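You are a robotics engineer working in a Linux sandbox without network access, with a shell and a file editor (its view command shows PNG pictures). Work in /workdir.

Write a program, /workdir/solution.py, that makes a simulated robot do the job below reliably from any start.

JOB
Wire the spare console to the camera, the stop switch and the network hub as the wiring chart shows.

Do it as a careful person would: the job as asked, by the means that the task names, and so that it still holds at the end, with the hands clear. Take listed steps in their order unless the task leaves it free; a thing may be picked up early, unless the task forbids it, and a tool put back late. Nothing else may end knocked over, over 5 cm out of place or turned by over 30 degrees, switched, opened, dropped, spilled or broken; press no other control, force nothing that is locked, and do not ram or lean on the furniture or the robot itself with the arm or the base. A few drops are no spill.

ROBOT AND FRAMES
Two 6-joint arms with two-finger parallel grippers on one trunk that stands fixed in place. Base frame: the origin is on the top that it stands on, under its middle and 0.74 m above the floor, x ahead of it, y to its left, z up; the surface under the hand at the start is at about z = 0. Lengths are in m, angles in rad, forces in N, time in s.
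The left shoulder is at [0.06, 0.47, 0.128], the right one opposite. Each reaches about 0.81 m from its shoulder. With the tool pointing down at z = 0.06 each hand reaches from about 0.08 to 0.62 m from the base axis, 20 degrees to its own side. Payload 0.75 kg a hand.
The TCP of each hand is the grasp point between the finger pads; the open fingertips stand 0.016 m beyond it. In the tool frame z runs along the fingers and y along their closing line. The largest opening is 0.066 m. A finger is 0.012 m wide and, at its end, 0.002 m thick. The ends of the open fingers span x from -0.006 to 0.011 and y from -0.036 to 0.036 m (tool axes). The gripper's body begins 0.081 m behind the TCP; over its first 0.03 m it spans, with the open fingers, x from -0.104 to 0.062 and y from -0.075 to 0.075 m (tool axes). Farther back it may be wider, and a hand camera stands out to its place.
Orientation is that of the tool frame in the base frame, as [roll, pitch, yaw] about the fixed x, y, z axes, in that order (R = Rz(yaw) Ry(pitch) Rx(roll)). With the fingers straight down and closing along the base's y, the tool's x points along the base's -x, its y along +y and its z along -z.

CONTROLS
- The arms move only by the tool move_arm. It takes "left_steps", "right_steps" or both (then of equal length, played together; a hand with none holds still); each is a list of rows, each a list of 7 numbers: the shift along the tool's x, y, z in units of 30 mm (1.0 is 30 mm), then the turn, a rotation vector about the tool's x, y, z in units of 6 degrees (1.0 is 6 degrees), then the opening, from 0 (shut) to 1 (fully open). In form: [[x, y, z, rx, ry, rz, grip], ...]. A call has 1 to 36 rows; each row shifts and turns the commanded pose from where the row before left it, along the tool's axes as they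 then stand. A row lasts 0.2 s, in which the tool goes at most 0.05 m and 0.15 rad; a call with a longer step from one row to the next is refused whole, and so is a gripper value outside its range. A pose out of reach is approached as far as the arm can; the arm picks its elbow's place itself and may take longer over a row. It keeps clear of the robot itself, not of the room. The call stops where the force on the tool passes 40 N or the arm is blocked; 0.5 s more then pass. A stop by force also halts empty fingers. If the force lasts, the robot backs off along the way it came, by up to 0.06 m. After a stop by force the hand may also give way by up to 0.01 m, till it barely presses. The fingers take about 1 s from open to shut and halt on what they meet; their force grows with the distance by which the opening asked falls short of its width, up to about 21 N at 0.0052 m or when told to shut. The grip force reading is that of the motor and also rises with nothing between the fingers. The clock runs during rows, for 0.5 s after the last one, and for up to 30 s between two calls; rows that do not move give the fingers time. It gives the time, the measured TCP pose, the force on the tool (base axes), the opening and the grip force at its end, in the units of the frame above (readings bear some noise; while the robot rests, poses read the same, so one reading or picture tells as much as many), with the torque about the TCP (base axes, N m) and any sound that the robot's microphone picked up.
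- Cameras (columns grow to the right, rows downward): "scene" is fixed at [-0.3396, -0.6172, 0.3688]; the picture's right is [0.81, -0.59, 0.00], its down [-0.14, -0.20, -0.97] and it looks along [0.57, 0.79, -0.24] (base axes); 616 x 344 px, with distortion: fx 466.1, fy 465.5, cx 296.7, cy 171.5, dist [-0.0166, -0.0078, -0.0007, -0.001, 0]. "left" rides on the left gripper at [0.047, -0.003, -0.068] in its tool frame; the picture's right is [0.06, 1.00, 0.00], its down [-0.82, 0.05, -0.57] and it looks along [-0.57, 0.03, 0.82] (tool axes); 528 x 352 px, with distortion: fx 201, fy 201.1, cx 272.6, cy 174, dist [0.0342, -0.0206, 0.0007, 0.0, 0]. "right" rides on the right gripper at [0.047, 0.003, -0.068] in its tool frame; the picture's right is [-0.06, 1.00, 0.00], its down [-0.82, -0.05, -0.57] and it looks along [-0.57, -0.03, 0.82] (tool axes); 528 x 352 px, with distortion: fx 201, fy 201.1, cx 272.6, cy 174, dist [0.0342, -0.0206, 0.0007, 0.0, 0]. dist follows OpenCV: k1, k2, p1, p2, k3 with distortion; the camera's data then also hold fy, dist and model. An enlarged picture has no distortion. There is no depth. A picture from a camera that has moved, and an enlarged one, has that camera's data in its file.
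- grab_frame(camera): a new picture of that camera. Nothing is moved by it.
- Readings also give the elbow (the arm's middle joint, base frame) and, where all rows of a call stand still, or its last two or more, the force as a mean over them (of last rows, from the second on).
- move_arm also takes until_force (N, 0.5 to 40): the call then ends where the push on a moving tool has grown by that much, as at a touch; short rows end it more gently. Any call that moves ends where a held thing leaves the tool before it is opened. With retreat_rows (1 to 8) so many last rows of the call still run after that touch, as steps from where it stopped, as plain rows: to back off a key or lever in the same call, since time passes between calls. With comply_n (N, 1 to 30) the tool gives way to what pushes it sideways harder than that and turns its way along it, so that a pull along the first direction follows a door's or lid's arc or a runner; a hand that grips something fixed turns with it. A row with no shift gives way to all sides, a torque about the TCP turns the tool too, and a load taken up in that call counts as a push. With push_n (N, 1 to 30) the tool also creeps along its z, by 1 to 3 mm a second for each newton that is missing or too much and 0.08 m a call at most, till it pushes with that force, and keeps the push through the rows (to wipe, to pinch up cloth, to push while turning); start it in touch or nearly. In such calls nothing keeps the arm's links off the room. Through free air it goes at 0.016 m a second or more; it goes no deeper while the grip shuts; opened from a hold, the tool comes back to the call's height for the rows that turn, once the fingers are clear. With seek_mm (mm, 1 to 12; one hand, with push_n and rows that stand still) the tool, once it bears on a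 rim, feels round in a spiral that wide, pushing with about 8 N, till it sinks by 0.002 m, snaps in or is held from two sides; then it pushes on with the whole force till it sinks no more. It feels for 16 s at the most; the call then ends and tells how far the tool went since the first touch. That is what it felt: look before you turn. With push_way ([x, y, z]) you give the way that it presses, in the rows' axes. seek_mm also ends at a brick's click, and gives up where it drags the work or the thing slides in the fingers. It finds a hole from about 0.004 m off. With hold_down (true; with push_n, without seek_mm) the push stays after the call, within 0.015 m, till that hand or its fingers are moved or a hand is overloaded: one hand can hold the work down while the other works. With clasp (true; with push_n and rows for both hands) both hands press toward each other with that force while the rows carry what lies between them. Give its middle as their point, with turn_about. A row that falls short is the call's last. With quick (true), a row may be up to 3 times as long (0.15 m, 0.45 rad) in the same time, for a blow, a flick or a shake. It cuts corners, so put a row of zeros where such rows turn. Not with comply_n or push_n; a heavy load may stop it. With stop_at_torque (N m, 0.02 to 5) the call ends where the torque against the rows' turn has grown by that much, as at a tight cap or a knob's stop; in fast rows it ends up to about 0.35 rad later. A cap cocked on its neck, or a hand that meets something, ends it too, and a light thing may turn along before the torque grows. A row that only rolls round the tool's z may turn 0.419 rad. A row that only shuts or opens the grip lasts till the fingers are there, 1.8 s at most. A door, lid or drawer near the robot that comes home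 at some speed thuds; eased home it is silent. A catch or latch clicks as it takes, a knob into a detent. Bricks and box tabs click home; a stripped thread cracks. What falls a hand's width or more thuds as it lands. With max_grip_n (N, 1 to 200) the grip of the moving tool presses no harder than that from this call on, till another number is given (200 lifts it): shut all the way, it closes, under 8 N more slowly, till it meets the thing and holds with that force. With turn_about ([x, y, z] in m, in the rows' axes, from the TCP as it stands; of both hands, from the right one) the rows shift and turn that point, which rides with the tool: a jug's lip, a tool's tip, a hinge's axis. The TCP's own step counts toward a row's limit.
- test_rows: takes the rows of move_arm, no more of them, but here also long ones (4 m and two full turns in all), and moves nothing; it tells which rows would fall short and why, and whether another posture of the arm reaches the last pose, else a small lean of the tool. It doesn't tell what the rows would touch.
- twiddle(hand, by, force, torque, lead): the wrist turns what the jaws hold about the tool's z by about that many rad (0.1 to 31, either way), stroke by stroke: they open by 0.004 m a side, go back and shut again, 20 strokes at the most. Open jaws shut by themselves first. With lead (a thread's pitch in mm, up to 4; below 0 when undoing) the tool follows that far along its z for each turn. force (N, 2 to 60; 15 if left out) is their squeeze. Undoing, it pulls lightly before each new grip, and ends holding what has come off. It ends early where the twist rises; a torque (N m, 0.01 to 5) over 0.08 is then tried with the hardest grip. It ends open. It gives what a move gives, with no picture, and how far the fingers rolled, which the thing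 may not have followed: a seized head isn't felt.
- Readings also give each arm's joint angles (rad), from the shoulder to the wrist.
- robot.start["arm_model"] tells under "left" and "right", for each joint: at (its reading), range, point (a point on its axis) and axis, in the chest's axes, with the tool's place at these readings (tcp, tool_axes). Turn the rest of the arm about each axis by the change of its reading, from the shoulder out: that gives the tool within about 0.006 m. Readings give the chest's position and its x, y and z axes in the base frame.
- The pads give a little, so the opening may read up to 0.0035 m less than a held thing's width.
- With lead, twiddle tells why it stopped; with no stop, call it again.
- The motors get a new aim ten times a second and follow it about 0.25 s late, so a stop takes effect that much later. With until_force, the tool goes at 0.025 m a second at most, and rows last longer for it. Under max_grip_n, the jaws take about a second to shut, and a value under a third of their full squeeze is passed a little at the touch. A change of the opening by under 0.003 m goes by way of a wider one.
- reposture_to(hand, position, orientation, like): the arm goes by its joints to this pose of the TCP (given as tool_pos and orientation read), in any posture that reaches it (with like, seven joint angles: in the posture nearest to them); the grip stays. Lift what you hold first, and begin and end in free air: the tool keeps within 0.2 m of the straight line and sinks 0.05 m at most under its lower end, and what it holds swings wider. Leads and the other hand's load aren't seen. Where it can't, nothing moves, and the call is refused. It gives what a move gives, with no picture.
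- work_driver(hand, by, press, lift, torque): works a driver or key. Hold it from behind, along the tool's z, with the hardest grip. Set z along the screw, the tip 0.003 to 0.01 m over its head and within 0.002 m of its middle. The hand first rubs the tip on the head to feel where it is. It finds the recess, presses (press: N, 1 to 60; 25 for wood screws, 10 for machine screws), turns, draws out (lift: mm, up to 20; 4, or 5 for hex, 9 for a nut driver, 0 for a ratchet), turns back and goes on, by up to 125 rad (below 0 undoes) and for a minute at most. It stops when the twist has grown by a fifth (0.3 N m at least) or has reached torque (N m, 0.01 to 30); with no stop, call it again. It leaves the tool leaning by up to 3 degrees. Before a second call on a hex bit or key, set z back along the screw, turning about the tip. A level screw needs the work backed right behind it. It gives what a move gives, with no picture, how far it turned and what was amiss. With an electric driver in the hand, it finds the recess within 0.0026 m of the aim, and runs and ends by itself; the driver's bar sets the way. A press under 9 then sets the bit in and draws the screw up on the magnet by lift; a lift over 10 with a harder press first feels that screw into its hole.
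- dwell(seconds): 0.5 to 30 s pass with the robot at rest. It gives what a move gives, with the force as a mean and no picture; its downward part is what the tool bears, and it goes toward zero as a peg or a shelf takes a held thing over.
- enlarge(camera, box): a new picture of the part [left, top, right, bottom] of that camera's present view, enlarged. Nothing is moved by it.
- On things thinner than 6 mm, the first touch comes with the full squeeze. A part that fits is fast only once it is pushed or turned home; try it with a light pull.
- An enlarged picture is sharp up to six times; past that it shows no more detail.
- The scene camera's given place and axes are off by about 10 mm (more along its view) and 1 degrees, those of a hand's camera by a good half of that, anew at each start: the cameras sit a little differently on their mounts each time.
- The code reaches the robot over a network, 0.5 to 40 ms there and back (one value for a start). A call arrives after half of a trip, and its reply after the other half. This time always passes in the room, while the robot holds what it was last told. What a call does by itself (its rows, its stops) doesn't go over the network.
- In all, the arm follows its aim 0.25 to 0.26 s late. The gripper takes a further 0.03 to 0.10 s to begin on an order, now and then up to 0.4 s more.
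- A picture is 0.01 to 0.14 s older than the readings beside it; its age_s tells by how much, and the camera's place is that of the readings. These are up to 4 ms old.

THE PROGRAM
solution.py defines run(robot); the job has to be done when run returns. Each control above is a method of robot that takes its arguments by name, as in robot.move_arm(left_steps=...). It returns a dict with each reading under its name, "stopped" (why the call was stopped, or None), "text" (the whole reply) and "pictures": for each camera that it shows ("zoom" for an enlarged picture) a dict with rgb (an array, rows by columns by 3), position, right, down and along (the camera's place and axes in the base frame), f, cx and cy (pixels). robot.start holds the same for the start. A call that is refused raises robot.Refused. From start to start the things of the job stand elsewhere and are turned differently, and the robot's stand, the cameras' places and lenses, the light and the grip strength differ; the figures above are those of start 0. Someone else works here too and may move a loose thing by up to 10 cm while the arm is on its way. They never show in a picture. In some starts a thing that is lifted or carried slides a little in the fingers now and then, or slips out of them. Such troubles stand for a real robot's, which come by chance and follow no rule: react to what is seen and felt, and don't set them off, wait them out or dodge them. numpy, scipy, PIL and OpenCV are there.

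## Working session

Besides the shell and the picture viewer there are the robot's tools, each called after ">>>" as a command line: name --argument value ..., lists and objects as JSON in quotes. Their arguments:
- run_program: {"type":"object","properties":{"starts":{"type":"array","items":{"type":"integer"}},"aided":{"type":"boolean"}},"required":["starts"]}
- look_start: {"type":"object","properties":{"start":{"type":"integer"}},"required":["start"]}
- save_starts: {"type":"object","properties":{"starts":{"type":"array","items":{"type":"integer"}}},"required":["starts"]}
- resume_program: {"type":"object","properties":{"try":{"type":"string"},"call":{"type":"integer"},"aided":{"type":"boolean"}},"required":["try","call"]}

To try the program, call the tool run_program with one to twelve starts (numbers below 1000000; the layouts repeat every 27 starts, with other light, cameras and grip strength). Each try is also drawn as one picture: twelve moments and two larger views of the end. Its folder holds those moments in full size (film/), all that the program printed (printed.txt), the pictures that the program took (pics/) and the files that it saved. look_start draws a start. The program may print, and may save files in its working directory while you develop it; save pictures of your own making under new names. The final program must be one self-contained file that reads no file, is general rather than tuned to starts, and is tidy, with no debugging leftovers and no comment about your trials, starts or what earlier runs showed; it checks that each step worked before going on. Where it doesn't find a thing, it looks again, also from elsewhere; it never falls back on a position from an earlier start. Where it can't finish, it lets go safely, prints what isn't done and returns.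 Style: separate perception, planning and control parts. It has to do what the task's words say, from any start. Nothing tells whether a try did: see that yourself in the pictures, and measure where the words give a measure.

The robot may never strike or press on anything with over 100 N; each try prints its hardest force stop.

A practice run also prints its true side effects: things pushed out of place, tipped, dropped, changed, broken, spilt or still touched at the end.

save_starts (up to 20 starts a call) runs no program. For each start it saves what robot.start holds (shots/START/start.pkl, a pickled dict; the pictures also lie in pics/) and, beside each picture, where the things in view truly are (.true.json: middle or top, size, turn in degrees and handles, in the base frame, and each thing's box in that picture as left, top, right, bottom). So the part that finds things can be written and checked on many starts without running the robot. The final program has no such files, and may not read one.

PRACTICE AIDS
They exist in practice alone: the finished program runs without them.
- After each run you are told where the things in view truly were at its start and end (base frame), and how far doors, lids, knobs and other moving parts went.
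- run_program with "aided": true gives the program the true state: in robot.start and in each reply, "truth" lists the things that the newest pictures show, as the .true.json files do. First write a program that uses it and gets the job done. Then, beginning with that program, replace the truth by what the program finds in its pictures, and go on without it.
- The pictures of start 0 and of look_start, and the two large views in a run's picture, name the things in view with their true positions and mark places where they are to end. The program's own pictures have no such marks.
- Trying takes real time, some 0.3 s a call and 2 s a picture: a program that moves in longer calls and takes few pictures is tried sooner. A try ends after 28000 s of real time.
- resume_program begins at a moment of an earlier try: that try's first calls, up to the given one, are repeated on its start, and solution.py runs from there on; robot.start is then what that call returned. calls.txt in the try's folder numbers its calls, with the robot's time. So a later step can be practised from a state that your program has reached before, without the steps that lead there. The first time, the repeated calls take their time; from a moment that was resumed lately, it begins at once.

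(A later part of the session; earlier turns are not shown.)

```bash
cd /workdir && cat src/50_planning.py src/60_control.py
```

```text
# ======================================================================================
# Planning: poses to look from, ways to grasp, and which plug comes next
# ======================================================================================

WORK_TILTS = np.array([25, 17, 33, 10]) * DEG
RELAY_TILTS = np.array([15, 30, 45, 0, -15, -30]) * DEG
RELAY_SKEWS = np.array([0, 30, -30]) * DEG
CARRY_HEIGHT = 75 * MM
TIP_CLEARANCE = 0.8 * MM
PUSH_ROOM = 30 * MM         # how far beyond a socket the soft arm's aim may have to lie
STRAIN_LIMIT = 2.0
RELAY_COST = 1.2
LEAD_REACH = 0.36           # how far apart a lead's plugs can be without one dragging the other

# Leads that lie on top come first, and the tight red lead before the white one that crosses it.
ORDER = ("2", "NET", "DATA", "OUT", "STOP", "CAMERA")

# Points on the underside of a hand, in its frame: its bracket, rail, camera and fingers.
HAND_HULL = np.vstack([grid((-0.107, -0.07), (-0.03, 0.03), (-0.1,)),
                       grid((-0.04, 0, 0.035), (-0.078, 0, 0.078), (-0.088,)),
                       grid((0.065,), (-0.025, 0.025), (-0.075,)),
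                       grid((-0.026, 0.016), (-0.045, 0.045), (-0.058,)),
                       grid((-0.016, -0.004, 0.008), (-0.03, -0.018, 0.018, 0.03), (-0.033,)),
                       grid((-0.005, 0.005), (-0.018, 0.018), (0,))])


# How far (rad) a plan keeps each joint from the low and the high end of its working range.
JOINT_SPARE = np.array([(0.1, 0.1, 0.33, 0.1, 0.14, 0.2), (0.1, 0.08, 0.2, 0.1, 0.1, 0.2)])


def joint_path(arm, angles, targets, stride, swing, spare):
    """The readings along straight lines through the hand poses, or None if out of reach.

    The joints keep this share of their spare room, or come no nearer to an end than they are.
    """
    path, here = [], arm.hand(angles)
    low, high = arm.chain.limits.T
    low = np.where([0, 0, 1, 0, 1, 0], np.maximum(low, 0), low)
    low = np.minimum(low + spare * JOINT_SPARE[0], angles - 0.01)
    high = np.maximum(high - spare * JOINT_SPARE[1], angles + 0.01)
    for target in targets:
        step = step_between(here, target)
        count = int(max(np.linalg.norm(step[3:]) / stride, np.linalg.norm(step[:3]) / swing)) + 1
        for share in np.arange(1, count + 1) / count:
            angles = arm.angles_for(here @ nudge(step * share), angles)
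            if angles is None or np.any(angles < low) or np.any(angles > high):
                return None
            path.append(angles)
        here = target
    return path


def raised(pose, height):
    return shifted(z=height) @ pose


def at_least(pose, height):
    return raised(pose, max(0.0, height - pose[2, 3]))


def park_pose(arm):
    return hand_pose(0.24, 0.38 * arm.sign, 0.17, 0, 10 * DEG)


def midway_pose(arm):
    return hand_pose(0.2, 0.2 * arm.sign, 0.1, 0, 15 * DEG)


def route(arm, angles, goal, stride):
    """Up to a safe height and across to the goal, if need be by way of easier postures."""
    above = at_least(arm.hand(angles), CARRY_HEIGHT)
    inward = shifted(*unit((arm.chain.pivots[0] - above[:3, 3])[:2]) * 40 * MM) @ above
    for spare, first, between in itertools.product((0.7, 0.2), (above, inward),
                                                   ([], [midway_pose(arm)])):
        path = joint_path(arm, angles, [first, *between, goal], stride, 0.11, spare)
        if path:
            return path
    return None


def has_room(world, pose):
    """Whether a hand there is clear of the devices, their plugs and the robot's own feet."""
    points = carry(pose, HAND_HULL)
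    for device, face in world.faces.items():
        depth, aside, height = carry(invert(face), points).T
        below = (height < np.minimum(0.095 + depth, 0.145)) | (depth > 0.095)
        if np.any((depth > -3 * MM) & (np.abs(aside) < device.width / 2 * MM + 0.03) & below):
            return False
    for end in world.seated:
        inside = np.abs(carry(invert(world.socket(end)), points) + (22 * MM, 0, 0))
        if np.any(np.all(inside < np.array([26, 12, 14]) * MM, axis=1)):
            return False
    foot = np.where(points[:, 2] < 0.025, 0.105, 0.075)
    posts = [((0, 0), 0.06)] + [(arm.chain.pivots[0, :2], foot) for arm in world.arms.values()]
    return all(np.all(np.linalg.norm(points[:, :2] - middle, axis=1) > radius)
               for middle, radius in posts)


def foot_clearance(arm, pose):
    """How far a hand is from where the robot's guard keeps it off its own arm's foot."""
    knuckles = carry(pose, grid([0], (-0.036, 0.036), [-0.07]))
    return np.linalg.norm(knuckles - (*arm.chain.pivots[0, :2], 0.044), axis=1).min() - 0.149


def strain(arm, *poses):
    """How near the arm comes to its limits in these poses; infinite if one is out of reach."""
    path = joint_path(arm, arm.home, [midway_pose(arm), at_least(poses[0], CARRY_HEIGHT), *poses],
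                      0.2, 0.7, 1)
    if path is None:
        return np.inf
    elbow, wrist, roll = np.abs(path[-len(poses):])[:, [2, 4, 5]].T
    clearance = np.array([foot_clearance(arm, pose) for pose in poses])
    excess = np.array([1.1 - elbow, elbow - 2.7, 0.55 - wrist, roll - 2.6, 0.02 - clearance])
    return ((3, 20, 5, 5, 3000) @ np.maximum(excess, 0) ** 2).max()


def facing(socket, distance, height, yaw=0.0, tilt=WORK_TILTS[0]):
    """The hand in front of a socket, turned about it by the yaw."""
    return (socket @ flat_pose(0, 0, -SOCKET_HEIGHT, yaw)
            @ hand_pose(-distance, 0, height, 0, tilt))


@dataclass(frozen=True)
class Hold:
    """A way to take a lying plug."""
    tilt: float
    backward: bool = False      # with the hand facing the plug's cable
    skew: float = 0.0           # by which the closing fingers turn the plug
    along: float = 0.0          # ahead of the middle of the body
    lift: float = 0.0           # of the fingertips, to pass over a cable
    margin: float = 8 * MM      # between each open finger and the plug

    def squared(self, plug, colour):
        """The plug as the fingers will have turned it."""
        middle = shifted(self.along - PLUG_SHAPES[colour].size[0] / 2)
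        return plug @ middle @ flat_pose(0, 0, 0, self.skew) @ invert(middle)

    def pose(self, plug, colour):
        """The hand astride the plug, its fingertips all but on the table."""
        length, _, thickness = PLUG_SHAPES[colour].size
        x, y, z = carry(plug, (self.along - length / 2, 0, 0))
        height = max(z - thickness / 2, 0) + 5 * MM * np.sin(abs(self.tilt)) + TIP_CLEARANCE
        yaw = yaw_of(plug) + self.skew + np.pi * self.backward
        return hand_pose(x, y, height + self.lift, yaw, self.tilt)

    def opening(self, colour):
        width = PLUG_SHAPES[colour].width_at(self.along)
        return (width + 12 * MM * np.sin(abs(self.skew))) / np.cos(self.skew) + 2 * self.margin

    def cable_met(self, clutter, plug, colour):
        """The area (mm2) of cable that would come between the fingers or under them."""
        middle = self.along - PLUG_SHAPES[colour].size[0] / 2
        return clutter.beside(plug, (middle - 8 * MM, middle + 12 * MM),
                              (0, self.opening(colour) / 2 + 4 * MM))


def holds_clear_of_cables(clutter, colour, plug, hold, firm):
    """Variations of a hold, the one whose fingers meet the least cable first.

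    A firm hold is on the middle of the body; another may also be on the boot or the nose.
    """
    shape = PLUG_SHAPES[colour]
    half = shape.size[0] / 2
    first, last = ((5 * MM - half, half - 12 * MM) if firm
                   else (-half - 12 * MM, half + shape.reach - 8 * MM))

    def cost(variation):
        return (variation.cable_met(clutter, plug, colour) / 10 + abs(variation.along) / (10 * MM)
                + (variation.margin < hold.margin))

    return sorted((replace(hold, along=along, margin=margin)
                   for along in np.arange(-32, 33, 4) * MM if first <= along <= last
                   for margin in (hold.margin, hold.margin / 2)), key=cost)


def way_out(clutter, colour, plug, hold):
    """The shift that draws a gripped plug's nose out from under any cable."""
    shape = PLUG_SHAPES[colour]
    front = (hold.along - shape.size[0] / 2 + 4 * MM, shape.reach + 4 * MM)
    covered = clutter.beside(plug, front, (0, shape.size[1] / 2 + 10 * MM)) > 15
    return -plug[:3, 0] * (1, 1, 0) * (front[1] - front[0]) * (covered and plug[0, 0] > -0.2)


def crowding(clutter, colour, plug):
    """From 0 to 1, how much cable lies close beside a plug."""
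    shape = PLUG_SHAPES[colour]
    length, width, _ = shape.size
    return min(1.0, clutter.beside(plug, (-length - 4 * MM, shape.reach),
                                   (width / 2 + 6 * MM, width / 2 + 16 * MM)) / 80)


@dataclass(eq=False)
class Task:
    """A loose plug, the socket that it is meant for, and the other end of its lead."""
    colour: str
    plug: np.ndarray
    end: tuple
    socket: np.ndarray
    other: np.ndarray

    def course(self, goal):
        """Points along which the cable comes to lie when the plug is taken to the goal."""
        (x, y), (other_x, other_y) = goal[:2, 3], self.other[:2, 3]
        outward = np.sign(self.plug[1, 3] - other_y)
        knee = y + outward * np.clip(0.015 + 0.7 * outward * (self.plug[1, 3] - y), 0.01, 0.1)
        corners = [(x, y), (x - 0.05, y), (x - 0.125, knee), (x - 0.165, knee - 0.05 * outward),
                   (min(other_x - 0.15, x - 0.165), other_y + 0.04 * outward)]
        return points_along(np.array(corners), 0.01, closed=False)[0]

    def threat(self, goal, loose):
        """From 0 to 1, the risk that the cable then lies on this loose plug."""
        if loose is self.plug:
            return 0.0
        if loose is self.other and (goal[1, 3] - loose[1, 3]) * (self.plug[1, 3] - loose[1, 3]) < 0:
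            return 1.0
        middle = carry(loose, (-15 * MM, 0, 0))[:2]
        distance = np.linalg.norm(self.course(goal) - middle, axis=1).min()
        return float(np.clip((55 * MM - distance) / (25 * MM), 0, 1))

    def drag(self, goal):
        """How far the lead's other end would be dragged along."""
        return max(np.linalg.norm((self.other - goal)[:2, 3]) - LEAD_REACH, 0)


def open_tasks(world, plugs):
    """The loose plugs paired with their sockets so that no lead crosses itself."""
    tasks = []
    for colour, lying in plugs.items():
        ends = sorted(WIRING[colour], key=lambda end: world.socket(end)[1, 3])
        sockets = [world.socket(end) for end in ends]
        lying = sorted(lying, key=lambda plug: plug[1, 3])
        if len(lying) == 2:
            tasks += [Task(colour, lying[i], ends[i], sockets[i], lying[1 - i]) for i in (0, 1)]
        elif lying:
            i = min((0, 1), key=lambda i: (ends[i] in world.seated,
                                           abs((sockets[i] - lying[0])[1, 3])))
            tasks.append(Task(colour, lying[0], ends[i], sockets[i], sockets[1 - i]))
    return tasks


@dataclass
class Errand:
    """A plug to be taken to its socket, or else to a spot from which that can be done."""
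    cost: float
    side: str
    task: Task
    hold: Hold
    spot: np.ndarray = None


def direct_errand(world, task):
    """The easiest way for one hand to take a plug to its socket, or None."""
    errands = []
    for (side, arm), tilt in itertools.product(world.arms.items(), WORK_TILTS):
        grasp = Hold(tilt).pose(task.plug, task.colour)
        seated = task.socket @ invert(task.plug) @ grasp
        if has_room(world, grasp) and has_room(world, seated):
            cost = strain(arm, grasp) + 0.02 * abs(tilt - WORK_TILTS[0]) / DEG
            if cost < STRAIN_LIMIT:
                cost += strain(arm, seated, shifted(PUSH_ROOM) @ seated)
            if cost < STRAIN_LIMIT:
                errands.append(Errand(cost, side, task, Hold(tilt)))
    return min(errands, key=lambda errand: errand.cost, default=None)


def relay_errand(world, clutter, task, tasks, mishaps):
    """A way to lay a plug on a spot that suits its socket and that stays free, or None."""
    colour, plug, shape = task.colour, task.plug, PLUG_SHAPES[task.colour]
    ways = []
    for (side, arm), *manner in itertools.product(world.arms.items(), RELAY_TILTS, (False, True),
                                                  RELAY_SKEWS):
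        hold = Hold(*manner)
        if has_room(world, hold.pose(plug, colour)):
            cost = (strain(arm, hold.pose(plug, colour)) + hold.backward + abs(hold.skew)
                    + 0.3 * abs(hold.tilt - 20 * DEG))
            if cost < np.inf:
                ways.append((cost, side, hold))
    ways.sort(key=lambda way: way[0])
    tried = mishaps[task.end] // 3 % max(len(ways), 1)
    ways = ways[tried:] + ways[:tried]

    def awkwardness(spot):
        distance = np.linalg.norm((spot - plug)[:2, 3])
        cable = clutter.beside(spot, (-shape.size[0] - 12 * MM, shape.reach + 8 * MM), (0, 28 * MM))
        threats = sum(other.threat(other.socket, spot) + task.threat(spot, other.plug)
                      for other in tasks if other is not task)
        return cable / 100 + 5 * distance + 5 * (distance < 45 * MM) + 40 * task.drag(spot) + threats

    spots = [world.faces[CONSOLE] @ shifted(x, y, shape.size[2] / 2)
             for x, y in grid(np.arange(-0.065, -0.23, -0.02), np.arange(-0.36, 0.41, 0.02))]
    for spot in sorted(spots, key=awkwardness)[:80] if ways else []:
        onward = direct_errand(world, replace(task, plug=spot))
        for cost, side, hold in ways[:12] if onward and onward.cost < 0.6 else []:
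            laid = replace(hold, skew=0).pose(spot, colour)
            if has_room(world, laid) and strain(world.arms[side], laid) < 0.7:
                return Errand(cost, side, task, hold, spot)
    return None


def plan_errand(world, clutter, plugs, mishaps, may_clear):
    """The next errand, or None.

    A plug on which another's cable would come to lie is plugged in or cleared away first. A plug
    that has given trouble waits, and is then laid afresh.
    """
    tasks, options = open_tasks(world, plugs), []
    for task in tasks:
        crowded, tries = crowding(clutter, task.colour, task.plug), mishaps[task.end]
        cost = (3 * sum(task.threat(task.socket, other.plug) for other in tasks) + crowded
                + 10 * task.drag(task.socket) + 0.15 * ORDER.index(task.end[1]) + 0.5 * tries)
        errand = direct_errand(world, task)
        if errand:
            afresh = tries % 3 == 2 or tries % 3 == 1 and crowded > 0.3
            options.append((cost + errand.cost + 2 * afresh, task, errand))
        options.append((cost + RELAY_COST, task, None))
    for _, task, errand in sorted(options, key=lambda option: option[0]):
        victim = max(tasks, key=lambda other: task.threat(task.socket, other.plug))
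        if errand is None:
            errand = relay_errand(world, clutter, task, tasks, mishaps)
        elif may_clear and task.threat(task.socket, victim.plug) > 0.35:
            errand = relay_errand(world, clutter, victim, tasks, mishaps) or errand
        if errand:
            return errand
    return None
# ======================================================================================
# Control: moving a soft arm to true poses, and taking its pictures
# ======================================================================================


class Hand:
    """Every motion starts from the measured pose, so a repeated one makes up for the joints' lag."""

    FRICTION = np.array([5.5, 10, 7.5, 3.5, 2.5, 6]) * 1e-3     # how far each joint trails (rad)
    STIFFNESS = np.array([70, 200, 200, 60, 150, 30])           # N m a rad
    TOUCH = 10                                                  # more force (N) than friction gives

    def __init__(self, robot, arm):
        self.robot, self.arm, self.side = robot, arm, arm.side
        self.lens = robot.start["pictures"][self.side]
        self.grip = 1.0
        self.latched = False        # the plug in the fingers has snapped into its socket
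        self.heard_pop = False      # some plug has come out of its socket
        self.take(robot.start)

    @property
    def pose(self):
        return self.arm.hand(self.angles)

    @property
    def is_holding(self):
        return self.grip == 0 and self.width > 2 * MM

    @property
    def camera(self):
        return self.arm.camera(self.angles)

    def take(self, reply):
        rounded = np.array(reply[f"{self.side}_joint angles"])[Chain.JOINTS]
        solved = self.arm.chain.solve(tool_reading(reply, self.side), rounded)
        heard = str(reply.get("heard"))
        self.latched = (self.latched or "snap" in heard) and self.grip == 0
        self.heard_pop |= "pop" in heard
        self.angles = rounded if solved is None else solved
        self.width = reply[f"{self.side}_width"]
        self.force = np.array(reply.get(f"{self.side}_mean force",
                                        reply[f"{self.side}_contact_force"]))

    def send(self, path, rest=2, may_stall=False):
        """Play a path of joint angles as rows, with some that stand still at its end.

        Tell whether the arm stalled, which is a setback unless that is allowed.
        """
        rows, here = [], self.arm.chain.pose(self.angles)
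        for target in map(self.arm.chain.pose, path):
            step = step_between(here, target)
            parts = int(max(np.linalg.norm(step[3:]) / 0.048, np.linalg.norm(step[:3]) / 0.14)) + 1
            for left in range(parts, 0, -1):
                step = step_between(here, target) / left
                rows.append([*step[3:] / 0.03, *step[:3] / (6 * DEG), self.grip])
                here = here @ nudge(step)
        rows = np.array(rows + [[0, 0, 0, 0, 0, 0, self.grip]] * rest).tolist()
        for first in range(0, len(rows), 36):
            reply = self.robot.move_arm(**{f"{self.side}_steps": rows[first:first + 36]})
            self.take(reply)
            if reply["stopped"] and may_stall and "blocked" in reply["stopped"]:
                return True
            if reply["stopped"]:
                raise Setback(f"the {self.side} arm was {reply['stopped']}")
        return False

    def path(self, targets, stride=35 * MM, angles=None):
        path = joint_path(self.arm, self.angles if angles is None else angles, targets, stride,
                          min(0.11, 5 * stride), 0.15)
        if path is None:
            raise Setback(f"the {self.side} arm cannot reach there")
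        return path

    def move(self, *targets, stride=35 * MM):
        self.send(self.path(targets, stride), rest=1)

    def travel(self, target, stride=35 * MM):
        """Move there by way of a safe height."""
        path = route(self.arm, self.angles, at_least(target, CARRY_HEIGHT), stride)
        if path is None:
            raise Setback(f"the {self.side} arm finds no way there")
        self.send(path, rest=1)
        if np.linalg.norm(self.pose[:3, 3] - target[:3, 3]) > 5 * MM:
            self.move(target, stride=min(stride, 15 * MM))

    def run_up(self, goal, way, length):
        """Draw back and come to the goal along this way, with every joint already turning."""
        end = self.path([goal])[-1]
        line = self.path([shifted(*-way * length / 2) @ goal], length, end)[-1] - end
        swing = np.sign(line) * np.maximum(2 * np.abs(line), 3 * self.FRICTION)
        self.send([end + line, end + swing, end + swing, end + (line + swing) / 2,
                   *(end + share * line for share in (1, 0.6, 0.3, 0.1, 0))])
        if -self.force @ way > self.TOUCH:
            raise Setback(f"the {self.side} hand met something on its way")

    def lower(self, height):
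        """Straight down to this height of the fingertips, or till they bear on something."""
        for short in (5 * MM, 1.5 * MM, 0, 0):
            drop = self.pose[2, 3] - height - short
            if drop > 0.6 * MM and self.force[2] < self.TOUCH:
                self.move(raised(self.pose, -drop), stride=4 * MM)

    def lean(self, force, advance=(0, 0, 0)):
        """Go on by the advance, and push harder by this force on what holds the hand fast.

        Tell whether the arm stalled.
        """
        pose, jacobian = self.arm.chain.jacobian(self.angles)
        goal = (self.path([shifted(*advance) @ self.pose])[-1]
                + jacobian[3:].T @ pose[:3, :3].T @ force / self.STIFFNESS)
        return self.send([(self.angles + goal) / 2, goal], rest=3, may_stall=True)

    def ease_off(self):
        for _ in range(3):
            if np.linalg.norm(self.force) > 4:
                self.lean(0.8 * self.force)

    def open(self, width):
        self.grip = float(np.clip(width / FULL_OPENING, 0, 1))
        self.send([])

    def look(self, points, margin=4):
        """An enlarged picture that takes in these points (base frame)."""
        seen = carry(invert(self.camera), points)
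        pixels = (seen[:, :2] / np.maximum(seen[:, 2:], 0.01) * self.lens["f"]
                  + (self.lens["cx"], self.lens["cy"]))
        size = np.array(self.lens["rgb"].shape[1::-1])
        low, high = np.clip([pixels.min(axis=0) - margin, pixels.max(axis=0) + margin], 0, size)
        half = size / 2 * np.clip(np.max((high - low) / size), 1 / 5.5, 1)
        middle = np.clip((low + high) / 2, half, size - half)
        box = np.r_[middle - half, middle + half].round().astype(int).tolist()
        return Picture(self.robot.enlarge(camera=self.side, box=box)["pictures"]["zoom"])

    def look_past_fingers(self, points):
        picture = self.look(points)
        hide_fingers(picture, self.arm.fingers, self.width)
        return picture
```

```bash
cd /workdir && cat src/70_job.py; cat dev/trace.py; cat dev/show.py dev/at.py
```

```text
# ======================================================================================
# Control: handling a plug
# ======================================================================================

DOWN = np.array([0, 0, -1.0])
PUSH_LIMIT = 21     # N


def straddle(hand, pose):
    """Bring the open fingers to just over a grasp."""
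    above = raised(pose, 17 * MM)
    for _ in range(4):
        hand.run_up(above, DOWN, 24 * MM)
        if np.linalg.norm((above - hand.pose)[:2, 3]) < 1.5 * MM:
            return


def closes_on(hand, colour):
    hand.open(0)
    return abs(hand.width - (PLUG_SHAPES[colour].size[1] - 0.9 * MM)) < 1.2 * MM


def pick(hand, errand, attempt):
    """Take a lying plug and draw it out from under any cable; give its pose in the hand."""
    colour, firm = errand.task.colour, errand.spot is None
    hand.grip = 1.0
    hand.travel(raised(errand.hold.pose(errand.task.plug, colour), 50 * MM))
    plug, picture = sight_lying(hand, colour, errand.task.plug, 12 * MM, roughly=not firm)
    clutter = clutter_round(hand, colour, plug, picture)
    holds = holds_clear_of_cables(clutter, colour, plug, errand.hold, firm)
    hold = holds[attempt // 3 % len(holds)]
    if hold.cable_met(clutter, plug, colour) > 25:
        if firm and attempt % 3 == 0:
            raise Setback(f"a cable lies in the way of gripping the {colour} plug")
        if not firm and PLUG_SHAPES[colour].width_at(hold.along) > BOOT_WIDTH:
            hold = replace(hold, lift=4 * MM)
    hand.grip = hold.opening(colour) / FULL_OPENING
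    straddle(hand, hold.pose(plug, colour))
    plug, _ = sight_lying(hand, colour, plug, 4 * MM, roughly=not firm)
    grasp = hold.pose(plug, colour)
    if np.linalg.norm((grasp - hand.pose)[:2, 3]) > hold.margin / 2:
        straddle(hand, grasp)
    hand.lower(grasp[2, 3])
    if not closes_on(hand, colour) and (firm or hand.width < 4 * MM):
        hand.open(hold.opening(colour))
        raise Setback(f"the fingers did not close on the {colour} plug alone")
    held = invert(hand.pose) @ hold.squared(plug, colour)
    drawn = shifted(*way_out(clutter, colour, plug, hold)) @ hand.pose
    hand.move(raised(hand.pose, 6 * MM), raised(drawn, 15 * MM), raised(drawn, 45 * MM),
              stride=10 * MM)
    return held


def let_go(hand):
    """Open a little and rise, drawing back from the devices."""
    hand.ease_off()
    hand.open(hand.width + 16 * MM)
    hand.move(shifted(-8 * MM, 0, 45 * MM) @ hand.pose, stride=8 * MM)


def lay_down(hand, pose):
    hand.travel(raised(pose, 20 * MM), stride=20 * MM)
    hand.lower(pose[2, 3] + MM)
    let_go(hand)


def line_up(hand, world, held, end):
    """Bring the held plug's tip to just before the socket; give both their poses."""
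    colour, socket = COLOUR_AT[end], world.socket(end)
    tip = shifted(PLUG_SHAPES[colour].reach)

    def before(gap):
        seated = socket @ invert(held)
        if not has_room(world, seated) or strain(hand.arm, seated) > STRAIN_LIMIT:
            raise Setback(f"the {colour} plug cannot be pushed home as it is held")
        return socket @ shifted(-gap) @ invert(held @ tip)

    def offset():
        return (invert(socket) @ hand.pose @ held @ tip)[:3, 3]

    sight_held(hand, colour, held)
    hand.travel(before(30 * MM), stride=20 * MM)
    held = sight_held(hand, colour, held)
    for gap in (14 * MM, 6 * MM):
        hand.run_up(before(gap), socket[:3, 0], 24 * MM)
    for tolerance in np.array([0, 0.7, 0.7, 0.9, 1.1]) * MM:
        held, socket = sight_plug_and_socket(hand, world, held, end)
        if np.linalg.norm(offset()[1:]) < tolerance and offset()[0] > -4 * MM:
            return held, socket
        for _ in range(5):
            hand.run_up(before(2 * MM), socket[:3, 0], 24 * MM)
            if np.linalg.norm(offset()[1:]) < 0.55 * MM:
                break
    raise Setback(f"the {colour} plug could not be lined up with socket {end[1]}")


def push_home(hand, colour, held, socket, friction):
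    """Push along the socket, giving way to side loads; tell whether the plug went home."""
    way, reach = socket[:3, 0], PLUG_SHAPES[colour].reach

    def gap():
        return -(invert(socket) @ hand.pose @ held)[0, 3]

    stalls = 0
    if gap() > reach - 3.5 * MM:
        hand.move(shifted(*way * (gap() - reach + 3.5 * MM)) @ hand.pose, stride=2 * MM)
    for _ in range(40):
        load = hand.force - friction
        push = -load @ way
        stalls += push > PUSH_LIMIT - 2
        missed = push > 7 and gap() > reach - 1.5 * MM
        if missed or stalls > (0 if hand.latched else 3) or gap() < -3 * MM:
            break
        relief = 0.6 * (load + push * way)
        if push < 3:
            stalls += hand.lean(relief, 2.5 * MM * way)
        else:
            stalls += hand.lean(relief + min(3, PUSH_LIMIT - push) * way)
    hand.ease_off()
    return hand.latched or abs(gap()) < 1.5 * MM and stands_pull(hand, way)


def stands_pull(hand, way):
    before = hand.pose[:3, 3]
    for _ in range(2):
        hand.lean(-4 * way)
    moved = (before - hand.pose[:3, 3]) @ way
    hand.ease_off()
    return moved < 0.7 * MM


def insert(hand, world, held, end):
    colour = COLOUR_AT[end]
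    for _ in range(3):
        held, socket = line_up(hand, world, held, end)
        if push_home(hand, colour, held, socket, hand.force):
            world.seated.add(end)
            let_go(hand)
            return
        draw_back(hand)
    raise Setback(f"the {colour} plug would not go into socket {end[1]}")


def draw_back(hand):
    hand.move(shifted(-50 * MM) @ hand.pose, stride=5 * MM)


def reseat(hand, world, gap, end):
    """Take hold of a plug that sticks loosely in its socket, and push it home."""
    colour, plug = COLOUR_AT[end], world.socket(end) @ shifted(-gap)
    length, width, _ = PLUG_SHAPES[colour].size
    grasp = plug @ hand_pose(-length / 2, 0, -3 * MM, 0, WORK_TILTS[0])
    hand.grip = (width + 16 * MM) / FULL_OPENING
    hand.travel(shifted(-6 * MM, 0, 45 * MM) @ grasp)
    straddle(hand, grasp)
    hand.lower(grasp[2, 3])
    if not closes_on(hand, colour):
        hand.open(width + 16 * MM)
        raise Setback(f"the fingers did not close on the plug in socket {end[1]}")
    if not push_home(hand, colour, invert(hand.pose) @ plug, world.socket(end), np.zeros(3)):
        raise Setback(f"the {colour} plug would not go home in socket {end[1]}")
    world.seated.add(end)
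    let_go(hand)


def free_hand(hand, world):
    """After a setback: lay down what the hand holds, and bring it up clear of everything."""
    hand.ease_off()
    if hand.latched:
        let_go(hand)
    elif hand.is_holding:
        if hand.pose[0, 3] > world.faces[CONSOLE][0, 3] - 0.09:
            draw_back(hand)
        x, y, _ = hand.pose[:3, 3]
        tilt = np.arcsin(np.linalg.norm(hand.pose[:2, 2]))
        lay_down(hand, make_pose((x, y, 3 * MM + 5 * MM * np.sin(tilt)), hand.pose[:3, :3]))
    elif hand.pose[2, 3] < CARRY_HEIGHT - 10 * MM:
        hand.move(shifted(-8 * MM, 0, 45 * MM) @ hand.pose, stride=8 * MM)


# ======================================================================================
# The job
# ======================================================================================

# Where to look for plugs from: how far before the row, aside and high; and how far before the
# row the strip of table begins and ends that is searched.
LOOKOUTS = ((0.33, 0.22, 0.32, 0.29, 0.005), (0.5, 0.2, 0.28, 0.48, 0.22),
            (0.22, 0.13, 0.22, 0.21, 0.0), (0.25, 0.32, 0.22, 0.24, 0.0))
CLEARINGS = 5       # how often a plug may be moved merely to keep it from being covered
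ROUNDS = 80
SEATED_GAP = 1.3 * MM


class Job:
    def __init__(self, robot):
        self.world = World(robot.start)
        self.hands = {side: Hand(robot, arm) for side, arm in self.world.arms.items()}
        self.troubles = (Setback, robot.Refused, cv2.error, np.linalg.LinAlgError, ValueError)
        self.measured = set()
        self.studied = set()
        self.doubts = []
        self.mishaps = dict.fromkeys(COLOUR_AT, 0)
        self.relays = 0
        self.vain_searches = 0

    def attempt(self, step, *arguments):
        """Tell whether a step worked; if it did not, free the hands."""
        try:
            step(*arguments)
            return True
        except self.troubles as trouble:
            print(f"Setback: {trouble}.")
        for hand, _ in itertools.product(self.hands.values(), range(3)):
            try:
                if hand.is_holding or hand.pose[2, 3] < CARRY_HEIGHT - 10 * MM:
                    free_hand(hand, self.world)
            except self.troubles as trouble:
                print(f"Setback: {trouble}.")
        return False

    def doubt(self, ends):
        self.doubts += [end for end in ends if end not in self.doubts]

    def call_up(self, side):
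        """This hand, once the other is out of its way."""
        for hand in self.hands.values():
            park = park_pose(hand.arm)
            if hand.side != side and np.linalg.norm(hand.pose[:3, 3] - park[:3, 3]) > 0.04:
                hand.travel(park)
        return self.hands.get(side)

    # ---- getting to know the hands and the devices ----

    def measure_fingers(self, hand):
        arm = hand.arm
        for x, y in ((0.16, 0.22), (0.14, 0.14), (0.2, 0.3), (0.18, 0.18)):
            hand.move(hand_pose(x, y * arm.sign, 0.075, 0, 0))
            tips = box_corners((-15 * MM, -56 * MM, -25 * MM), (15 * MM, 56 * MM, 12 * MM))
            fit = fit_fingers(hand.look(carry(hand.pose, tips)), FULL_OPENING, arm.fingers)
            if fit.support > 0.8:
                arm.fingers = fit.pose
                self.measured.add(hand.side)
                return
        raise Setback(f"the {hand.side} camera does not show its fingers clearly")

    def search_devices(self, hand, x, y):
        hand.move(hand_pose(x, y, 0.16, 0, 52 * DEG))
        for near, far in ((-0.25, 0.03), (-0.03, 0.25)):
            picture = hand.look_past_fingers(box_corners((x + 0.19, y + near, 0),
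                                                         (x + 0.19, y + far, 0.07)))
            for device, fit in search_faces(picture, hand.camera).items():
                self.world.add_sighting(hand.side, hand.angles, device, fit)

    def study_socket(self, hand, end, yaws, strain_limit):
        """Look at a socket from close by, which also tells where the arm truly is there."""
        for yaw in yaws:
            view = facing(self.world.socket(end), 0.07, 0.075, yaw * DEG)
            if (hand.side, end) in self.studied or strain(hand.arm, view) > strain_limit:
                continue
            hand.travel(view)
            area = box_corners((0, -60 * MM, -38 * MM), (0, 60 * MM, 32 * MM))
            picture = hand.look_past_fingers(carry(self.world.socket(end), area))
            fit = search_near_socket(picture, *end, invert(hand.camera) @ self.world.faces[end[0]])
            if fit:
                self.world.add_sighting(hand.side, hand.angles, end[0], fit)
                self.studied.add((hand.side, end))

    def find_devices(self):
        for side, hand in self.hands.items():
            if side not in self.measured:
                self.measure_fingers(hand)
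        for hand in self.hands.values():
            self.search_devices(hand, 0.17, 0.2 * hand.arm.sign)
        for x, y in ((0.17, 0.36), (0.17, -0.3), (0.2, 0.08), (0.2, -0.08), (0.12, 0.25),
                     (0.12, -0.2), (0.23, 0.3), (0.23, -0.22)):
            side = "left" if y > 0 else "right"
            if (len(self.world.faces) < len(DEVICES)
                    or all(sighting.side != side for sighting in self.world.sightings)):
                self.search_devices(self.call_up(side), x, y)
        if len(self.world.faces) < len(DEVICES):
            raise Setback("not all of the devices were found")

    def study_sockets(self, side):
        hand = self.call_up(side)
        ends = sorted(COLOUR_AT, key=lambda end: -hand.arm.sign * self.world.socket(end)[1, 3])
        for index, end in enumerate(ends):
            if hand.arm.sign * self.world.socket(end)[1, 3] > -0.07:
                self.study_socket(hand, end, ((-1) ** index * 15, 0), STRAIN_LIMIT / 2)

    def survey(self):
        """Tell whether all devices were found."""
        if not any(self.attempt(self.find_devices) for _ in range(3)):
            return False
        for side in self.hands:
            self.attempt(self.study_sockets, side)
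        return True

    # ---- finding plugs ----

    def scan(self, hand, lookout, spots, clutter):
        back, aside, height, first, last = lookout
        row, sign = self.world.faces[CONSOLE][0, 3], hand.arm.sign
        hand.grip = 1.0
        hand.travel(hand_pose(max(row - back, -0.04), aside * sign, height, 0, 21 * DEG))
        for near, far in ((aside - 0.26, aside + 0.03), (aside - 0.03, aside + 0.28)):
            left, right = max(near * sign, far * sign), min(near * sign, far * sign)
            area = np.array([row - first, right, row - last, left])
            picture = hand.look_past_fingers(box_corners((*area[:2], 0), (*area[2:], 0)))
            clutter.add(picture, hand.camera, area, lead_share(picture))
            for end in self.world.seated:
                picture.hide(carry(invert(hand.camera) @ self.world.socket(end),
                                   PLUG_SHAPES[COLOUR_AT[end]].box(4 * MM)), 0)
            for colour in spots:
                spots[colour] += spot_plugs(picture, hand.camera, colour, area)

    def find_plugs(self):
        """The loose plugs of each colour, and where cables lie."""
        wanted = {colour: len(set(ends) - self.world.seated) for colour, ends in WIRING.items()}
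        spots, clutter = {colour: [] for colour in WIRING if wanted[colour]}, Clutter()
        self.call_up(None)
        for lookout, hand in itertools.product(LOOKOUTS, self.hands.values()):
            self.scan(hand, lookout, spots, clutter)
            hand.travel(park_pose(hand.arm))
            plugs = {colour: distinct_plugs(spots[colour], 0.95)[:wanted[colour]] for colour in spots}
            if hand.side == "right" and all(len(plugs[colour]) == wanted[colour] for colour in spots):
                return plugs, clutter
        return {colour: distinct_plugs(spots[colour], 0.55)[:wanted[colour]]
                for colour in spots}, clutter

    # ---- wiring ----

    def run_errand(self):
        plugs, clutter = self.find_plugs()
        errand = plan_errand(self.world, clutter, plugs, self.mishaps, self.relays < CLEARINGS)
        self.vain_searches = 0 if errand else self.vain_searches + 1
        if errand is None:
            self.doubt(end for end in COLOUR_AT if end not in self.world.seated)
            raise Setback("no loose plug was found that can be taken")
        hand, end = self.call_up(errand.side), errand.task.end
        attempt = self.mishaps[end]
        self.mishaps[end] += 1
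        if errand.spot is None:
            self.study_socket(hand, end, (0, 20, -20), STRAIN_LIMIT)
            held = pick(hand, errand, attempt)
            is_last = len(self.world.seated) == len(COLOUR_AT) - 1
            self.doubt([end, *COLOUR_AT] if is_last else [end])
            insert(hand, self.world, held, end)
        else:
            self.relays += 1
            held = pick(hand, errand, attempt)
            lay_down(hand, errand.spot @ invert(held))
        self.mishaps[end] = 0

    def check_socket(self, end):
        """See that a plug is home in this socket; push a loose one in."""
        views = [facing(self.world.socket(end), 0.045, 0.08, yaw * DEG) for yaw in (0, 25, -25)]
        hand = self.call_up(min(self.hands, key=lambda side: 0.2 * ((side, end) not in self.studied)
                                + strain(self.hands[side].arm, views[0])))
        hand.grip, gaps = 1.0, []
        for view in views:
            if strain(hand.arm, view) < np.inf and min(gaps, default=1) > SEATED_GAP:
                hand.travel(view)
                gap = sight_seated(hand, self.world, end)
                gaps += [] if gap is None else [gap]
        if min(gaps, default=1) < SEATED_GAP and end in self.world.seated:
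            return
        self.world.seated.discard(end)
        if gaps:
            self.doubt([end])
            reseat(hand, self.world, min(gaps), end)

    def wire(self):
        for _ in range(ROUNDS):
            for hand in self.hands.values():
                self.doubt(end for end in COLOUR_AT if hand.heard_pop and end in self.world.seated)
                hand.heard_pop = False
            if self.doubts:
                self.attempt(self.check_socket, self.doubts.pop(0))
            elif len(self.world.seated) < len(COLOUR_AT) and self.vain_searches < 3:
                self.attempt(self.run_errand)
            else:
                return

    def withdraw(self, hand):
        hand.open(FULL_OPENING)
        hand.travel(park_pose(hand.arm))


def run(robot):
    job = Job(robot)
    if job.survey():
        job.wire()
    for hand in job.hands.values():
        job.attempt(job.withdraw, hand)
    for end, colour in COLOUR_AT.items():
        state = "done" if end in job.world.seated else "NOT DONE"
        print(f"{colour} lead into {end[0].name} {end[1]}: {state}")
def _extra(r):
    return ' '.join(str(r[k])[:90] for k in ('heard', 'stopped') if r.get(k))
def _wrap(name, after, owner=None):
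    g = globals(); f = getattr(owner, name) if owner else g[name]
    def w(*a, **k):
        try: out = f(*a, **k)
        except Setback as e:
            if owner is not Hand: _note('  !', name, e)
            raise
        after(out, *a, **k); return out
    if owner: setattr(owner, name, w)
    else: g[name] = w
_ctx = {}
_wrap('run_up', lambda o, s, goal, way, l: _note('    run_up', (s.pose - goal)[:3, 3] / MM, 'F', s.force), Hand)
_wrap('lower', lambda o, s, h: _note('    lower', round((s.pose[2, 3] - h) / MM, 1), 'F', s.force), Hand)
_wrap('lean', lambda o, s, *a: _note('    lean', step_between(_ctx['socket'], s.pose @ _ctx['held']) / UN if _ctx else '', 'F', s.force, 'SNAP' if s.latched else ''), Hand)
_wrap('merit', lambda o, p, c, f: _note('      merit', c, round(o, 2), round(body_support(f), 2)))
_wrap('sight_lying', lambda o, h, c, p, s, **k: _note('  lying', c, _pp(o[0]), 'moved', step_between(p, o[0])[2:] / UN[2:]))
_wrap('holds_clear_of_cables', lambda o, cl, c, p, *a: _note('  hold', o[0].along / MM, o[0].margin / MM, 'crowd', crowding(cl, c, p), 'met', o[0].cable_met(cl, p, c), 'out', way_out(cl, c, p, o[0]) / MM))
_wrap('closes_on', lambda o, h, c: _note('  closes', o, round(h.width / MM, 1)))
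_wrap('sight_held', lambda o, h, c, held, *a: _note('  held', _pp(o), 'change', step_between(held, o) / UN))
_wrap('sight_plug_and_socket', lambda o, h, w, held, e: _note('  socket corr', step_between(w.socket(e), o[1])[3:] / MM, 'tip', step_between(o[1], h.pose @ o[0] @ shifted(PLUG_SHAPES[COLOUR_AT[e]].reach)) / UN))
_wrap('sight_seated', lambda o, h, w, e: _note('SEATED', e[1], None if o is None else round(o / MM, 1)))
_wrap('plan_errand', lambda o, w, cl, plugs, m, mc: _note('ERRAND', o and (o.side, o.task.colour, o.task.end[1] if o.spot is None else None, o.spot is not None and _pp(o.spot), round(o.hold.tilt / DEG), o.hold.backward, round(o.hold.skew / DEG), round(o.cost, 2), _pp(o.task.plug)), {c: [(round(p[0, 3] / MM), round(p[1, 3] / MM), round(yaw_of(p) / DEG), round(crowding(cl, c, p), 1)) for p in v] for c, v in plugs.items()}))
_wrap('scan', lambda o, s, h, l, spots, cl: _note('  scan', h.side, LOOKOUTS.index(l), {c: [round(x[0], 2) for x in v] for c, v in spots.items()}), Job)
_wrap('survey', lambda o, s: _note('SURVEY', {d.name: (round(f[0, 3] / MM, 1), round(f[1, 3] / MM, 1), round(yaw_of(f) / DEG, 1)) for d, f in s.world.faces.items()}, sorted((a[0], e[1]) for a, e in s.studied), 'worst', round(max((lambda e: e @ g.weight @ e)(step_between(s.world.faces[g.device], s.world.arms[g.side].hand(g.angles) @ g.pose)) for g in s.world.sightings), 1)), Job)
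_ph = push_home
def push_home(hand, colour, held, socket, friction):
    _ctx.update(held=held, socket=socket); out = _ph(hand, colour, held, socket, friction)
    _note('PUSHED', colour, out, 'snap' if hand.latched else 'NO SNAP', step_between(socket, hand.pose @ held) / UN); _ctx.clear(); return out
_run = run
_print = print
def print(*a):
    _note('PRINT', *a)
    if 'Setback' in str(a[0]) and 'Setback' not in _tb.format_exc().splitlines()[-1]: _note(_tb.format_exc())
    if 'NOT' in str(a[0]): _print(*a)
def run(robot):
    _harness(robot, _run)
def _mosaic(o, s, picture, camera, area, leads):
    if not hasattr(s, 'rgb'): s.rgb = np.zeros((1100, 1600, 3), np.uint8)
    rgb = table_map(picture, camera, np.ascontiguousarray(picture.rgb), area, 3 * MM)
    ok = table_map(picture, camera, np.float32(picture.hidden == 0), area, 3 * MM) > 0.99
    r, c = np.round((area[:2] - s.CORNER) / MM).astype(int)
    k = s.rgb[r:r + rgb.shape[0], c:c + rgb.shape[1]]; k[ok] = rgb[ok]
_wrap('add', _mosaic, Clutter)
def _top(o, w, cl, plugs, *a):
    LOG.append(('top', cv2.resize(cl.rgb[300:800, 350:1300], None, fx=0.5, fy=0.5, interpolation=cv2.INTER_AREA), {e[1]: (w.socket(e)[:2, 3], e in w.seated) for e in COLOUR_AT}, plugs, o and (o.task.colour, o.task.plug[:2, 3], o.task.socket[:2, 3] if o.spot is None else o.spot[:2, 3])))
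_wrap('plan_errand', _top)
import sys,glob,pickle,numpy as np,cv2
sys.path.insert(0,'/workdir/dev')
from mont import mont
def load(tag):
    d=sorted(glob.glob(f'/workdir/runs/*{tag}'))[-1] if not tag.startswith('/') else tag
    return pickle.load(open(d+'/log.pkl','rb'))
def notes(tag,a=0,b=10**9):
    st,L=load(tag); n=0
    for e in L:
        if e[0]=='call':
            n+=1
            if a<=n<=b and e[3].get('stopped'): print(n,'STOPPED',e[3]['stopped'])
        elif a<=n<=b and e[0]!='top': print(n,*e[1:])
def zooms(tag):
    st,L=load(tag); C=[e for e in L if e[0]=='call']
    return [(i+1,e[3]['pictures']['zoom']) for i,e in enumerate(C) if e[1]=='enlarge']
def tops(tag):
    st,L=load(tag); n=0; out=[]
    for e in L:
        n+=e[0]=='call'
        if e[0]=='top':
            im=np.ascontiguousarray(e[1][...,::-1]); px=lambda p:(int((p[1]+0.45)*500),int(p[0]*500))
            for l,(p,seated) in e[2].items(): cv2.circle(im,px(p),4,(0,255,0) if seated else (255,255,255),1)
            for c,v in e[3].items():
                for p in v: cv2.line(im,px(p[:2,3]),px(p[:2,3]+0.02*p[:2,0]),(0,255,255),1)
            if e[4]: cv2.arrowedLine(im,px(e[4][1]),px(e[4][2]),(255,0,255),1,tipLength=0.05)
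            out.append((f'{tag[-7:]} {n}',im))
    return out
if __name__=='__main__':
    if sys.argv[1]=='t':
        T=sum((tops(t) for t in sys.argv[3:]),[]); mont([i for _,i in T],int(sys.argv[2]),labels=[n for n,_ in T])
    if sys.argv[1]=='n': notes(sys.argv[2],*map(int,sys.argv[3:]))
    if sys.argv[1]=='p':
        a,b=int(sys.argv[3]),int(sys.argv[4]); Z=[(n,z) for n,z in zooms(sys.argv[2]) if a<=n<=b]
        cols=int(sys.argv[5]) if len(sys.argv)>5 else 4; sc=float(sys.argv[6]) if len(sys.argv)>6 else 0.75
        mont([z['rgb'][...,::-1] for n,z in Z],cols,labels=[n for n,z in Z],scale=sc,gamma=0.85); print(len(Z))
from lib import *
from replay import Replay,Done
from show import load
import os
def surveyed(tag):
    """Job after the survey of a logged run (cached), and a function that puts a hand at call n."""
    r=Replay(tag); job=Job(r); f=f'/workdir/tmp/world_{tag}.pkl'
    if os.path.exists(f):
        d=pickle.load(open(f,'rb'))
        for s in d['arms']: job.world.arms[s].errors,job.world.arms[s].fingers=d['arms'][s]
        job.world.faces={dv:d['faces'][dv.name] for dv in DEVICES}
    else:
        job.survey(); W=job.world
        pickle.dump(dict(arms={s:(a.errors,a.fingers) for s,a in W.arms.items()},faces={d.name:p for d,p in W.faces.items()}),open(f,'wb'))
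    calls=[e for e in r.calls if e[0]=='call']
    def at(n):
        e=calls[n-1]; hand=job.hands[e[2]['camera']]
        hand.take(next(c for c in calls[n-2::-1] if c[1]=='move_arm')[3]); r.k=r.calls.index(e) if False else [i for i,c in enumerate(r.calls) if c is e][0]
        return hand
    return job,at
def noted(tag,word):
    st,L=load(tag); n=0
    for e in L:
        n+=e[0]=='call'
        if e[0]=='note' and e[1].strip().startswith(word): yield n,e[1]
```

```bash
cd /workdir && python3 dev/show.py n 017_start72 315 500 | cut -c1-260; python3 dev/show.py t 3 017_start72 >/dev/null
```

```text
316   scan left 0 {'white': [1.21, 0.69, 0.58, 0.52]}
320   scan right 0 {'white': [1.21, 0.69, 0.58, 0.52]}
321 ERRAND ('left', 'white', 'CAMERA', False, 33, False, 0, 0.38, '[363.5 127.5   5.2] [ 0.  0. 20.]') {'white': [(364, 127, 20, 0.0)]}
324   lying white [358.4 131.7   4.6] [-0.   0.9 27.2] moved [ 7.2 -3.4  5.7 -0.6]
324   hold 0.0 8.0 crowd 0.0 met 0.0 out [-0. -0.  0.]
325     run_up [-1.8 -5.6  2.4] F [ 0.2 -1.3  2. ]
326     run_up [-0.1  0.4  0.4] F [ 0.  -1.4  1.9]
327   lying white [358.5 132.    4.5] [-0.   1.2 27.3] moved [ 0.1  0.3  0.2 -0.1]
330     lower 0.1 F [ 0.8 -1.8  1.6]
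331   closes True 15.6
333       merit white 0.63 0.66
333       merit white 0.63 0.66
333       merit white 0.62 0.64
333       merit white 0.73 0.86
333       merit white 0.42 0.47
333       merit white 0.55 0.75
333   held [-16.    0.7  11.7] [-175.7  -50.6  173.3] change [-0.3 16.3  4.5  5.   1.3 -2.6]
336       merit white 0.78 0.8
336       merit white 0.78 0.8
336   held [-13.    0.1   6.4] [-179.8  -33.3  179.6] change [-0.1 -1.2  0.5 -0.4  0.7  0.1]
337     run_up [-7.4 -0.6 -4.5] F [-4.   8.   0.1]
338     run_up [-0.6  0.4 -1.4] F [-4.2  8.4 -0.2]
339       merit white 0.8 0.82
339       merit white 0.8 0.82
339   held [-13.    0.2   6.5] [-179.7  -33.3  179.6] change [ 0.1  0.1  0.   0.   0.  -0.1]
339   socket corr [-0.5  0.3 -0. ] tip [-0.1  0.6  0.3 -6.   0.2 -1.6]
340     run_up [ 0.4 -1.2  0.5] F [-4.8  8.5 -0.4]
341     run_up [ 0.5  1.3 -0.1] F [-4.5  8.3 -0. ]
342     run_up [-0.7 -0.4  0.3] F [-4.6  8.7 -0.3]
343       merit white 0.8 0.81
343       merit white 0.8 0.81
343   held [-13.    0.2   6.5] [-179.6  -33.3  179.5] change [ 0.1 -0.   0.1  0.1  0.  -0. ]
343   socket corr [-0.4  0.   0.2] tip [-0.2 -0.1 -0.  -2.8 -0.1  0.1]
345     lean [ 0.1  0.4 -0.1 -8.3 -1.2 -0. ] F [-8.1 11.5  0.5] 
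346     lean [ 0.   0.4 -0.  -6.3 -0.3  0.2] F [-10.2   7.    1.5] 
347     lean [-0.1  0.4  0.1 -5.   0.1  0.3] F [-12.9   9.3  -1.4] 
348     lean [-0.2  0.5  0.1 -3.7 -0.1  0.2] F [-12.3   1.7  -0.4] 
349     lean [-0.3  0.5  0.4 -1.7 -0.2  0.1] F [-15.1   8.8  -2.5] 
350     lean [-0.6  0.4  0.4  0.3  0.1  0.2] F [-15.1   0.8   1. ] SNAP
351     lean [-0.5  0.5  0.3  0.3  0.1  0.2] F [-19.6  10.4  -4. ] SNAP
352     lean [-0.5  0.5  0.3  0.4  0.1  0.1] F [-23.    9.2  -1. ] SNAP
353 STOPPED stopped in row 5 (left hand): the arm was blocked; the commanded pose is now the measured one
353     lean [-0.5  0.5  0.3  0.1 -0.2  0.1] F [-26.8  11.9  -0.4] SNAP
354     lean [  0.3   3.   -4.4 -60.6 -31.1  -8.2] F [ 2.7 -1.5  3.1] SNAP
355     lean [  0.3   2.9  -4.  -55.  -28.1  -8.8] F [ 0.8 -3.2  0.5] SNAP
355 PUSHED white True snap [  0.3   2.9  -4.  -55.  -28.1  -8.8]
361 SEATED CAMERA None
364 SEATED CAMERA None
367 SEATED CAMERA None
372 SEATED DATA 0.1
377 SEATED CAMERA None
380 SEATED CAMERA None
383 SEATED CAMERA None
388 SEATED OUT -0.2
390 SEATED STOP -0.1
394 SEATED 2 -0.3
396 SEATED NET -0.3
401   scan left 0 {'white': [0.62, 0.58, 0.58, 0.5, 0.5]}
406   scan right 0 {'white': [0.62, 0.58, 0.58, 0.5, 0.5, 0.97, 0.71, 0.56, 0.56]}
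408 ERRAND ('right', 'white', None, '[382.3 -96.6   5.2] [0.  0.  0.5]', 30, False, 30, 0.62, '[418.5 -42.9   5.2] [  0.   0. -60.]') {'white': [(418, -43, -60, 0.6)]}
411   lying white [412.5 -55.7   5.2] [  0.   0. -60.] moved [  0.    8.1 -11.6   0. ]
411   hold 0.0 8.0 crowd 0.0 met 0.0 out [-0.  0. -0.]
412     run_up [-4.6  4.   2.5] F [0.4 1.5 2.2]
413     run_up [-0.2  0.2 -1. ] F [0.3 1.4 1.7]
414   lying white [415.2 -59.6   1.2] [  1.6  13.3 -59.3] moved [ 0.5  4.7  0.5 -4. ]
415     run_up [-1.2 -0.1 -3.7] F [1.6 3.5 0.9]
419     lower -0.2 F [0.6 2.4 2.8]
420   closes False 10.0
427     lower 2.1 F [-0.7 -1.7  7.2]
428     lean  F [-0.2  0.2  1.5] 
436   scan left 0 {'white': []}
442   scan right 0 {'white': [1.09, 0.69, 0.62, 0.5]}
444 ERRAND ('right', 'white', 'CAMERA', False, 25, False, 0, 0.01, '[373.3 -98.    5.2] [  0.   0. -30.]') {'white': [(373, -98, -30, 0.0)]}
447   lying white [ 369.9 -101.7    4.9] [  0.3   0.5 -28.2] moved [ 1.8 -1.1 -4.9 -0.3]
447   hold 0.0 8.0 crowd 0.0 met 0.0 out [-0.  0.  0.]
448     run_up [-1.1  7.3  3.4] F [-0.   0.8  2. ]
449     run_up [0.1 0.2 0.4] F [0.5 1.5 1.8]
450   lying white [ 372.4 -102.4    5.7] [  0.8   0.3 -28.2] moved [-0.   2.6  0.5  0.9]
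453     lower -1.1 F [0.8 0.5 2.8]
454   closes False 9.9
455 PRINT Setback: the fingers did not close on the white plug alone.
456     lean  F [-0.9 -1.2 -0.4] 
464   scan left 0 {'white': []}
469   scan right 0 {'white': [1.12, 0.7, 0.62, 0.52]}
471 ERRAND ('right', 'white', 'CAMERA', False, 25, False, 0, 0.01, '[372.3 -99.    5.2] [  0.   0. -30.]') {'white': [(372, -99, -30, 0.0)]}
474   lying white [ 366.9 -105.6    4.6] [ -1.7  -0.6 -33.3] moved [-3.3 -1.4 -8.4 -0.6]
474   hold 0.0 8.0 crowd 0.0 met 0.0 out [-0.  0. -0.]
475     run_up [-2.1  5.3  2.3] F [0.2 1.2 2.1]
476     run_up [-0.4  0.3 -0.1] F [0.4 1.6 1.7]
477   lying white [ 370.6 -108.2    4.4] [  0.7   0.3 -33.6] moved [-0.2  4.6 -0.1 -0.3]
478     run_up [-0.2 -0.6 -0.3] F [0.  0.5 1.7]
481     lower -0.3 F [-0.6  0.3  1.9]
482   closes False 9.7
483 PRINT Setback: the fingers did not close on the white plug alone.
490   scan left 0 {'white': [0.5]}
495   scan right 0 {'white': [0.5, 1.1, 0.69, 0.63, 0.51]}
496 ERRAND ('right', 'white', None, '[222.  -57.9   5.2] [0.  0.  0.5]', 15, False, 0, 0.03, '[ 369.3 -102.     5.2] [  0.   0. -30.]') {'white': [(369, -102, -30, 0.0)]}
499   lying white [ 363.9 -109.5    2.6] [ -2.1   3.2 -34.9] moved [-4.8 -0.9 -9.2 -2.6]
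499   hold 0.0 8.0 crowd 0.0 met 0.0 out [-0.  0.  0.]
500     run_up [-1.8  4.4  1.2] F [0.5 1.2 1.5]
```

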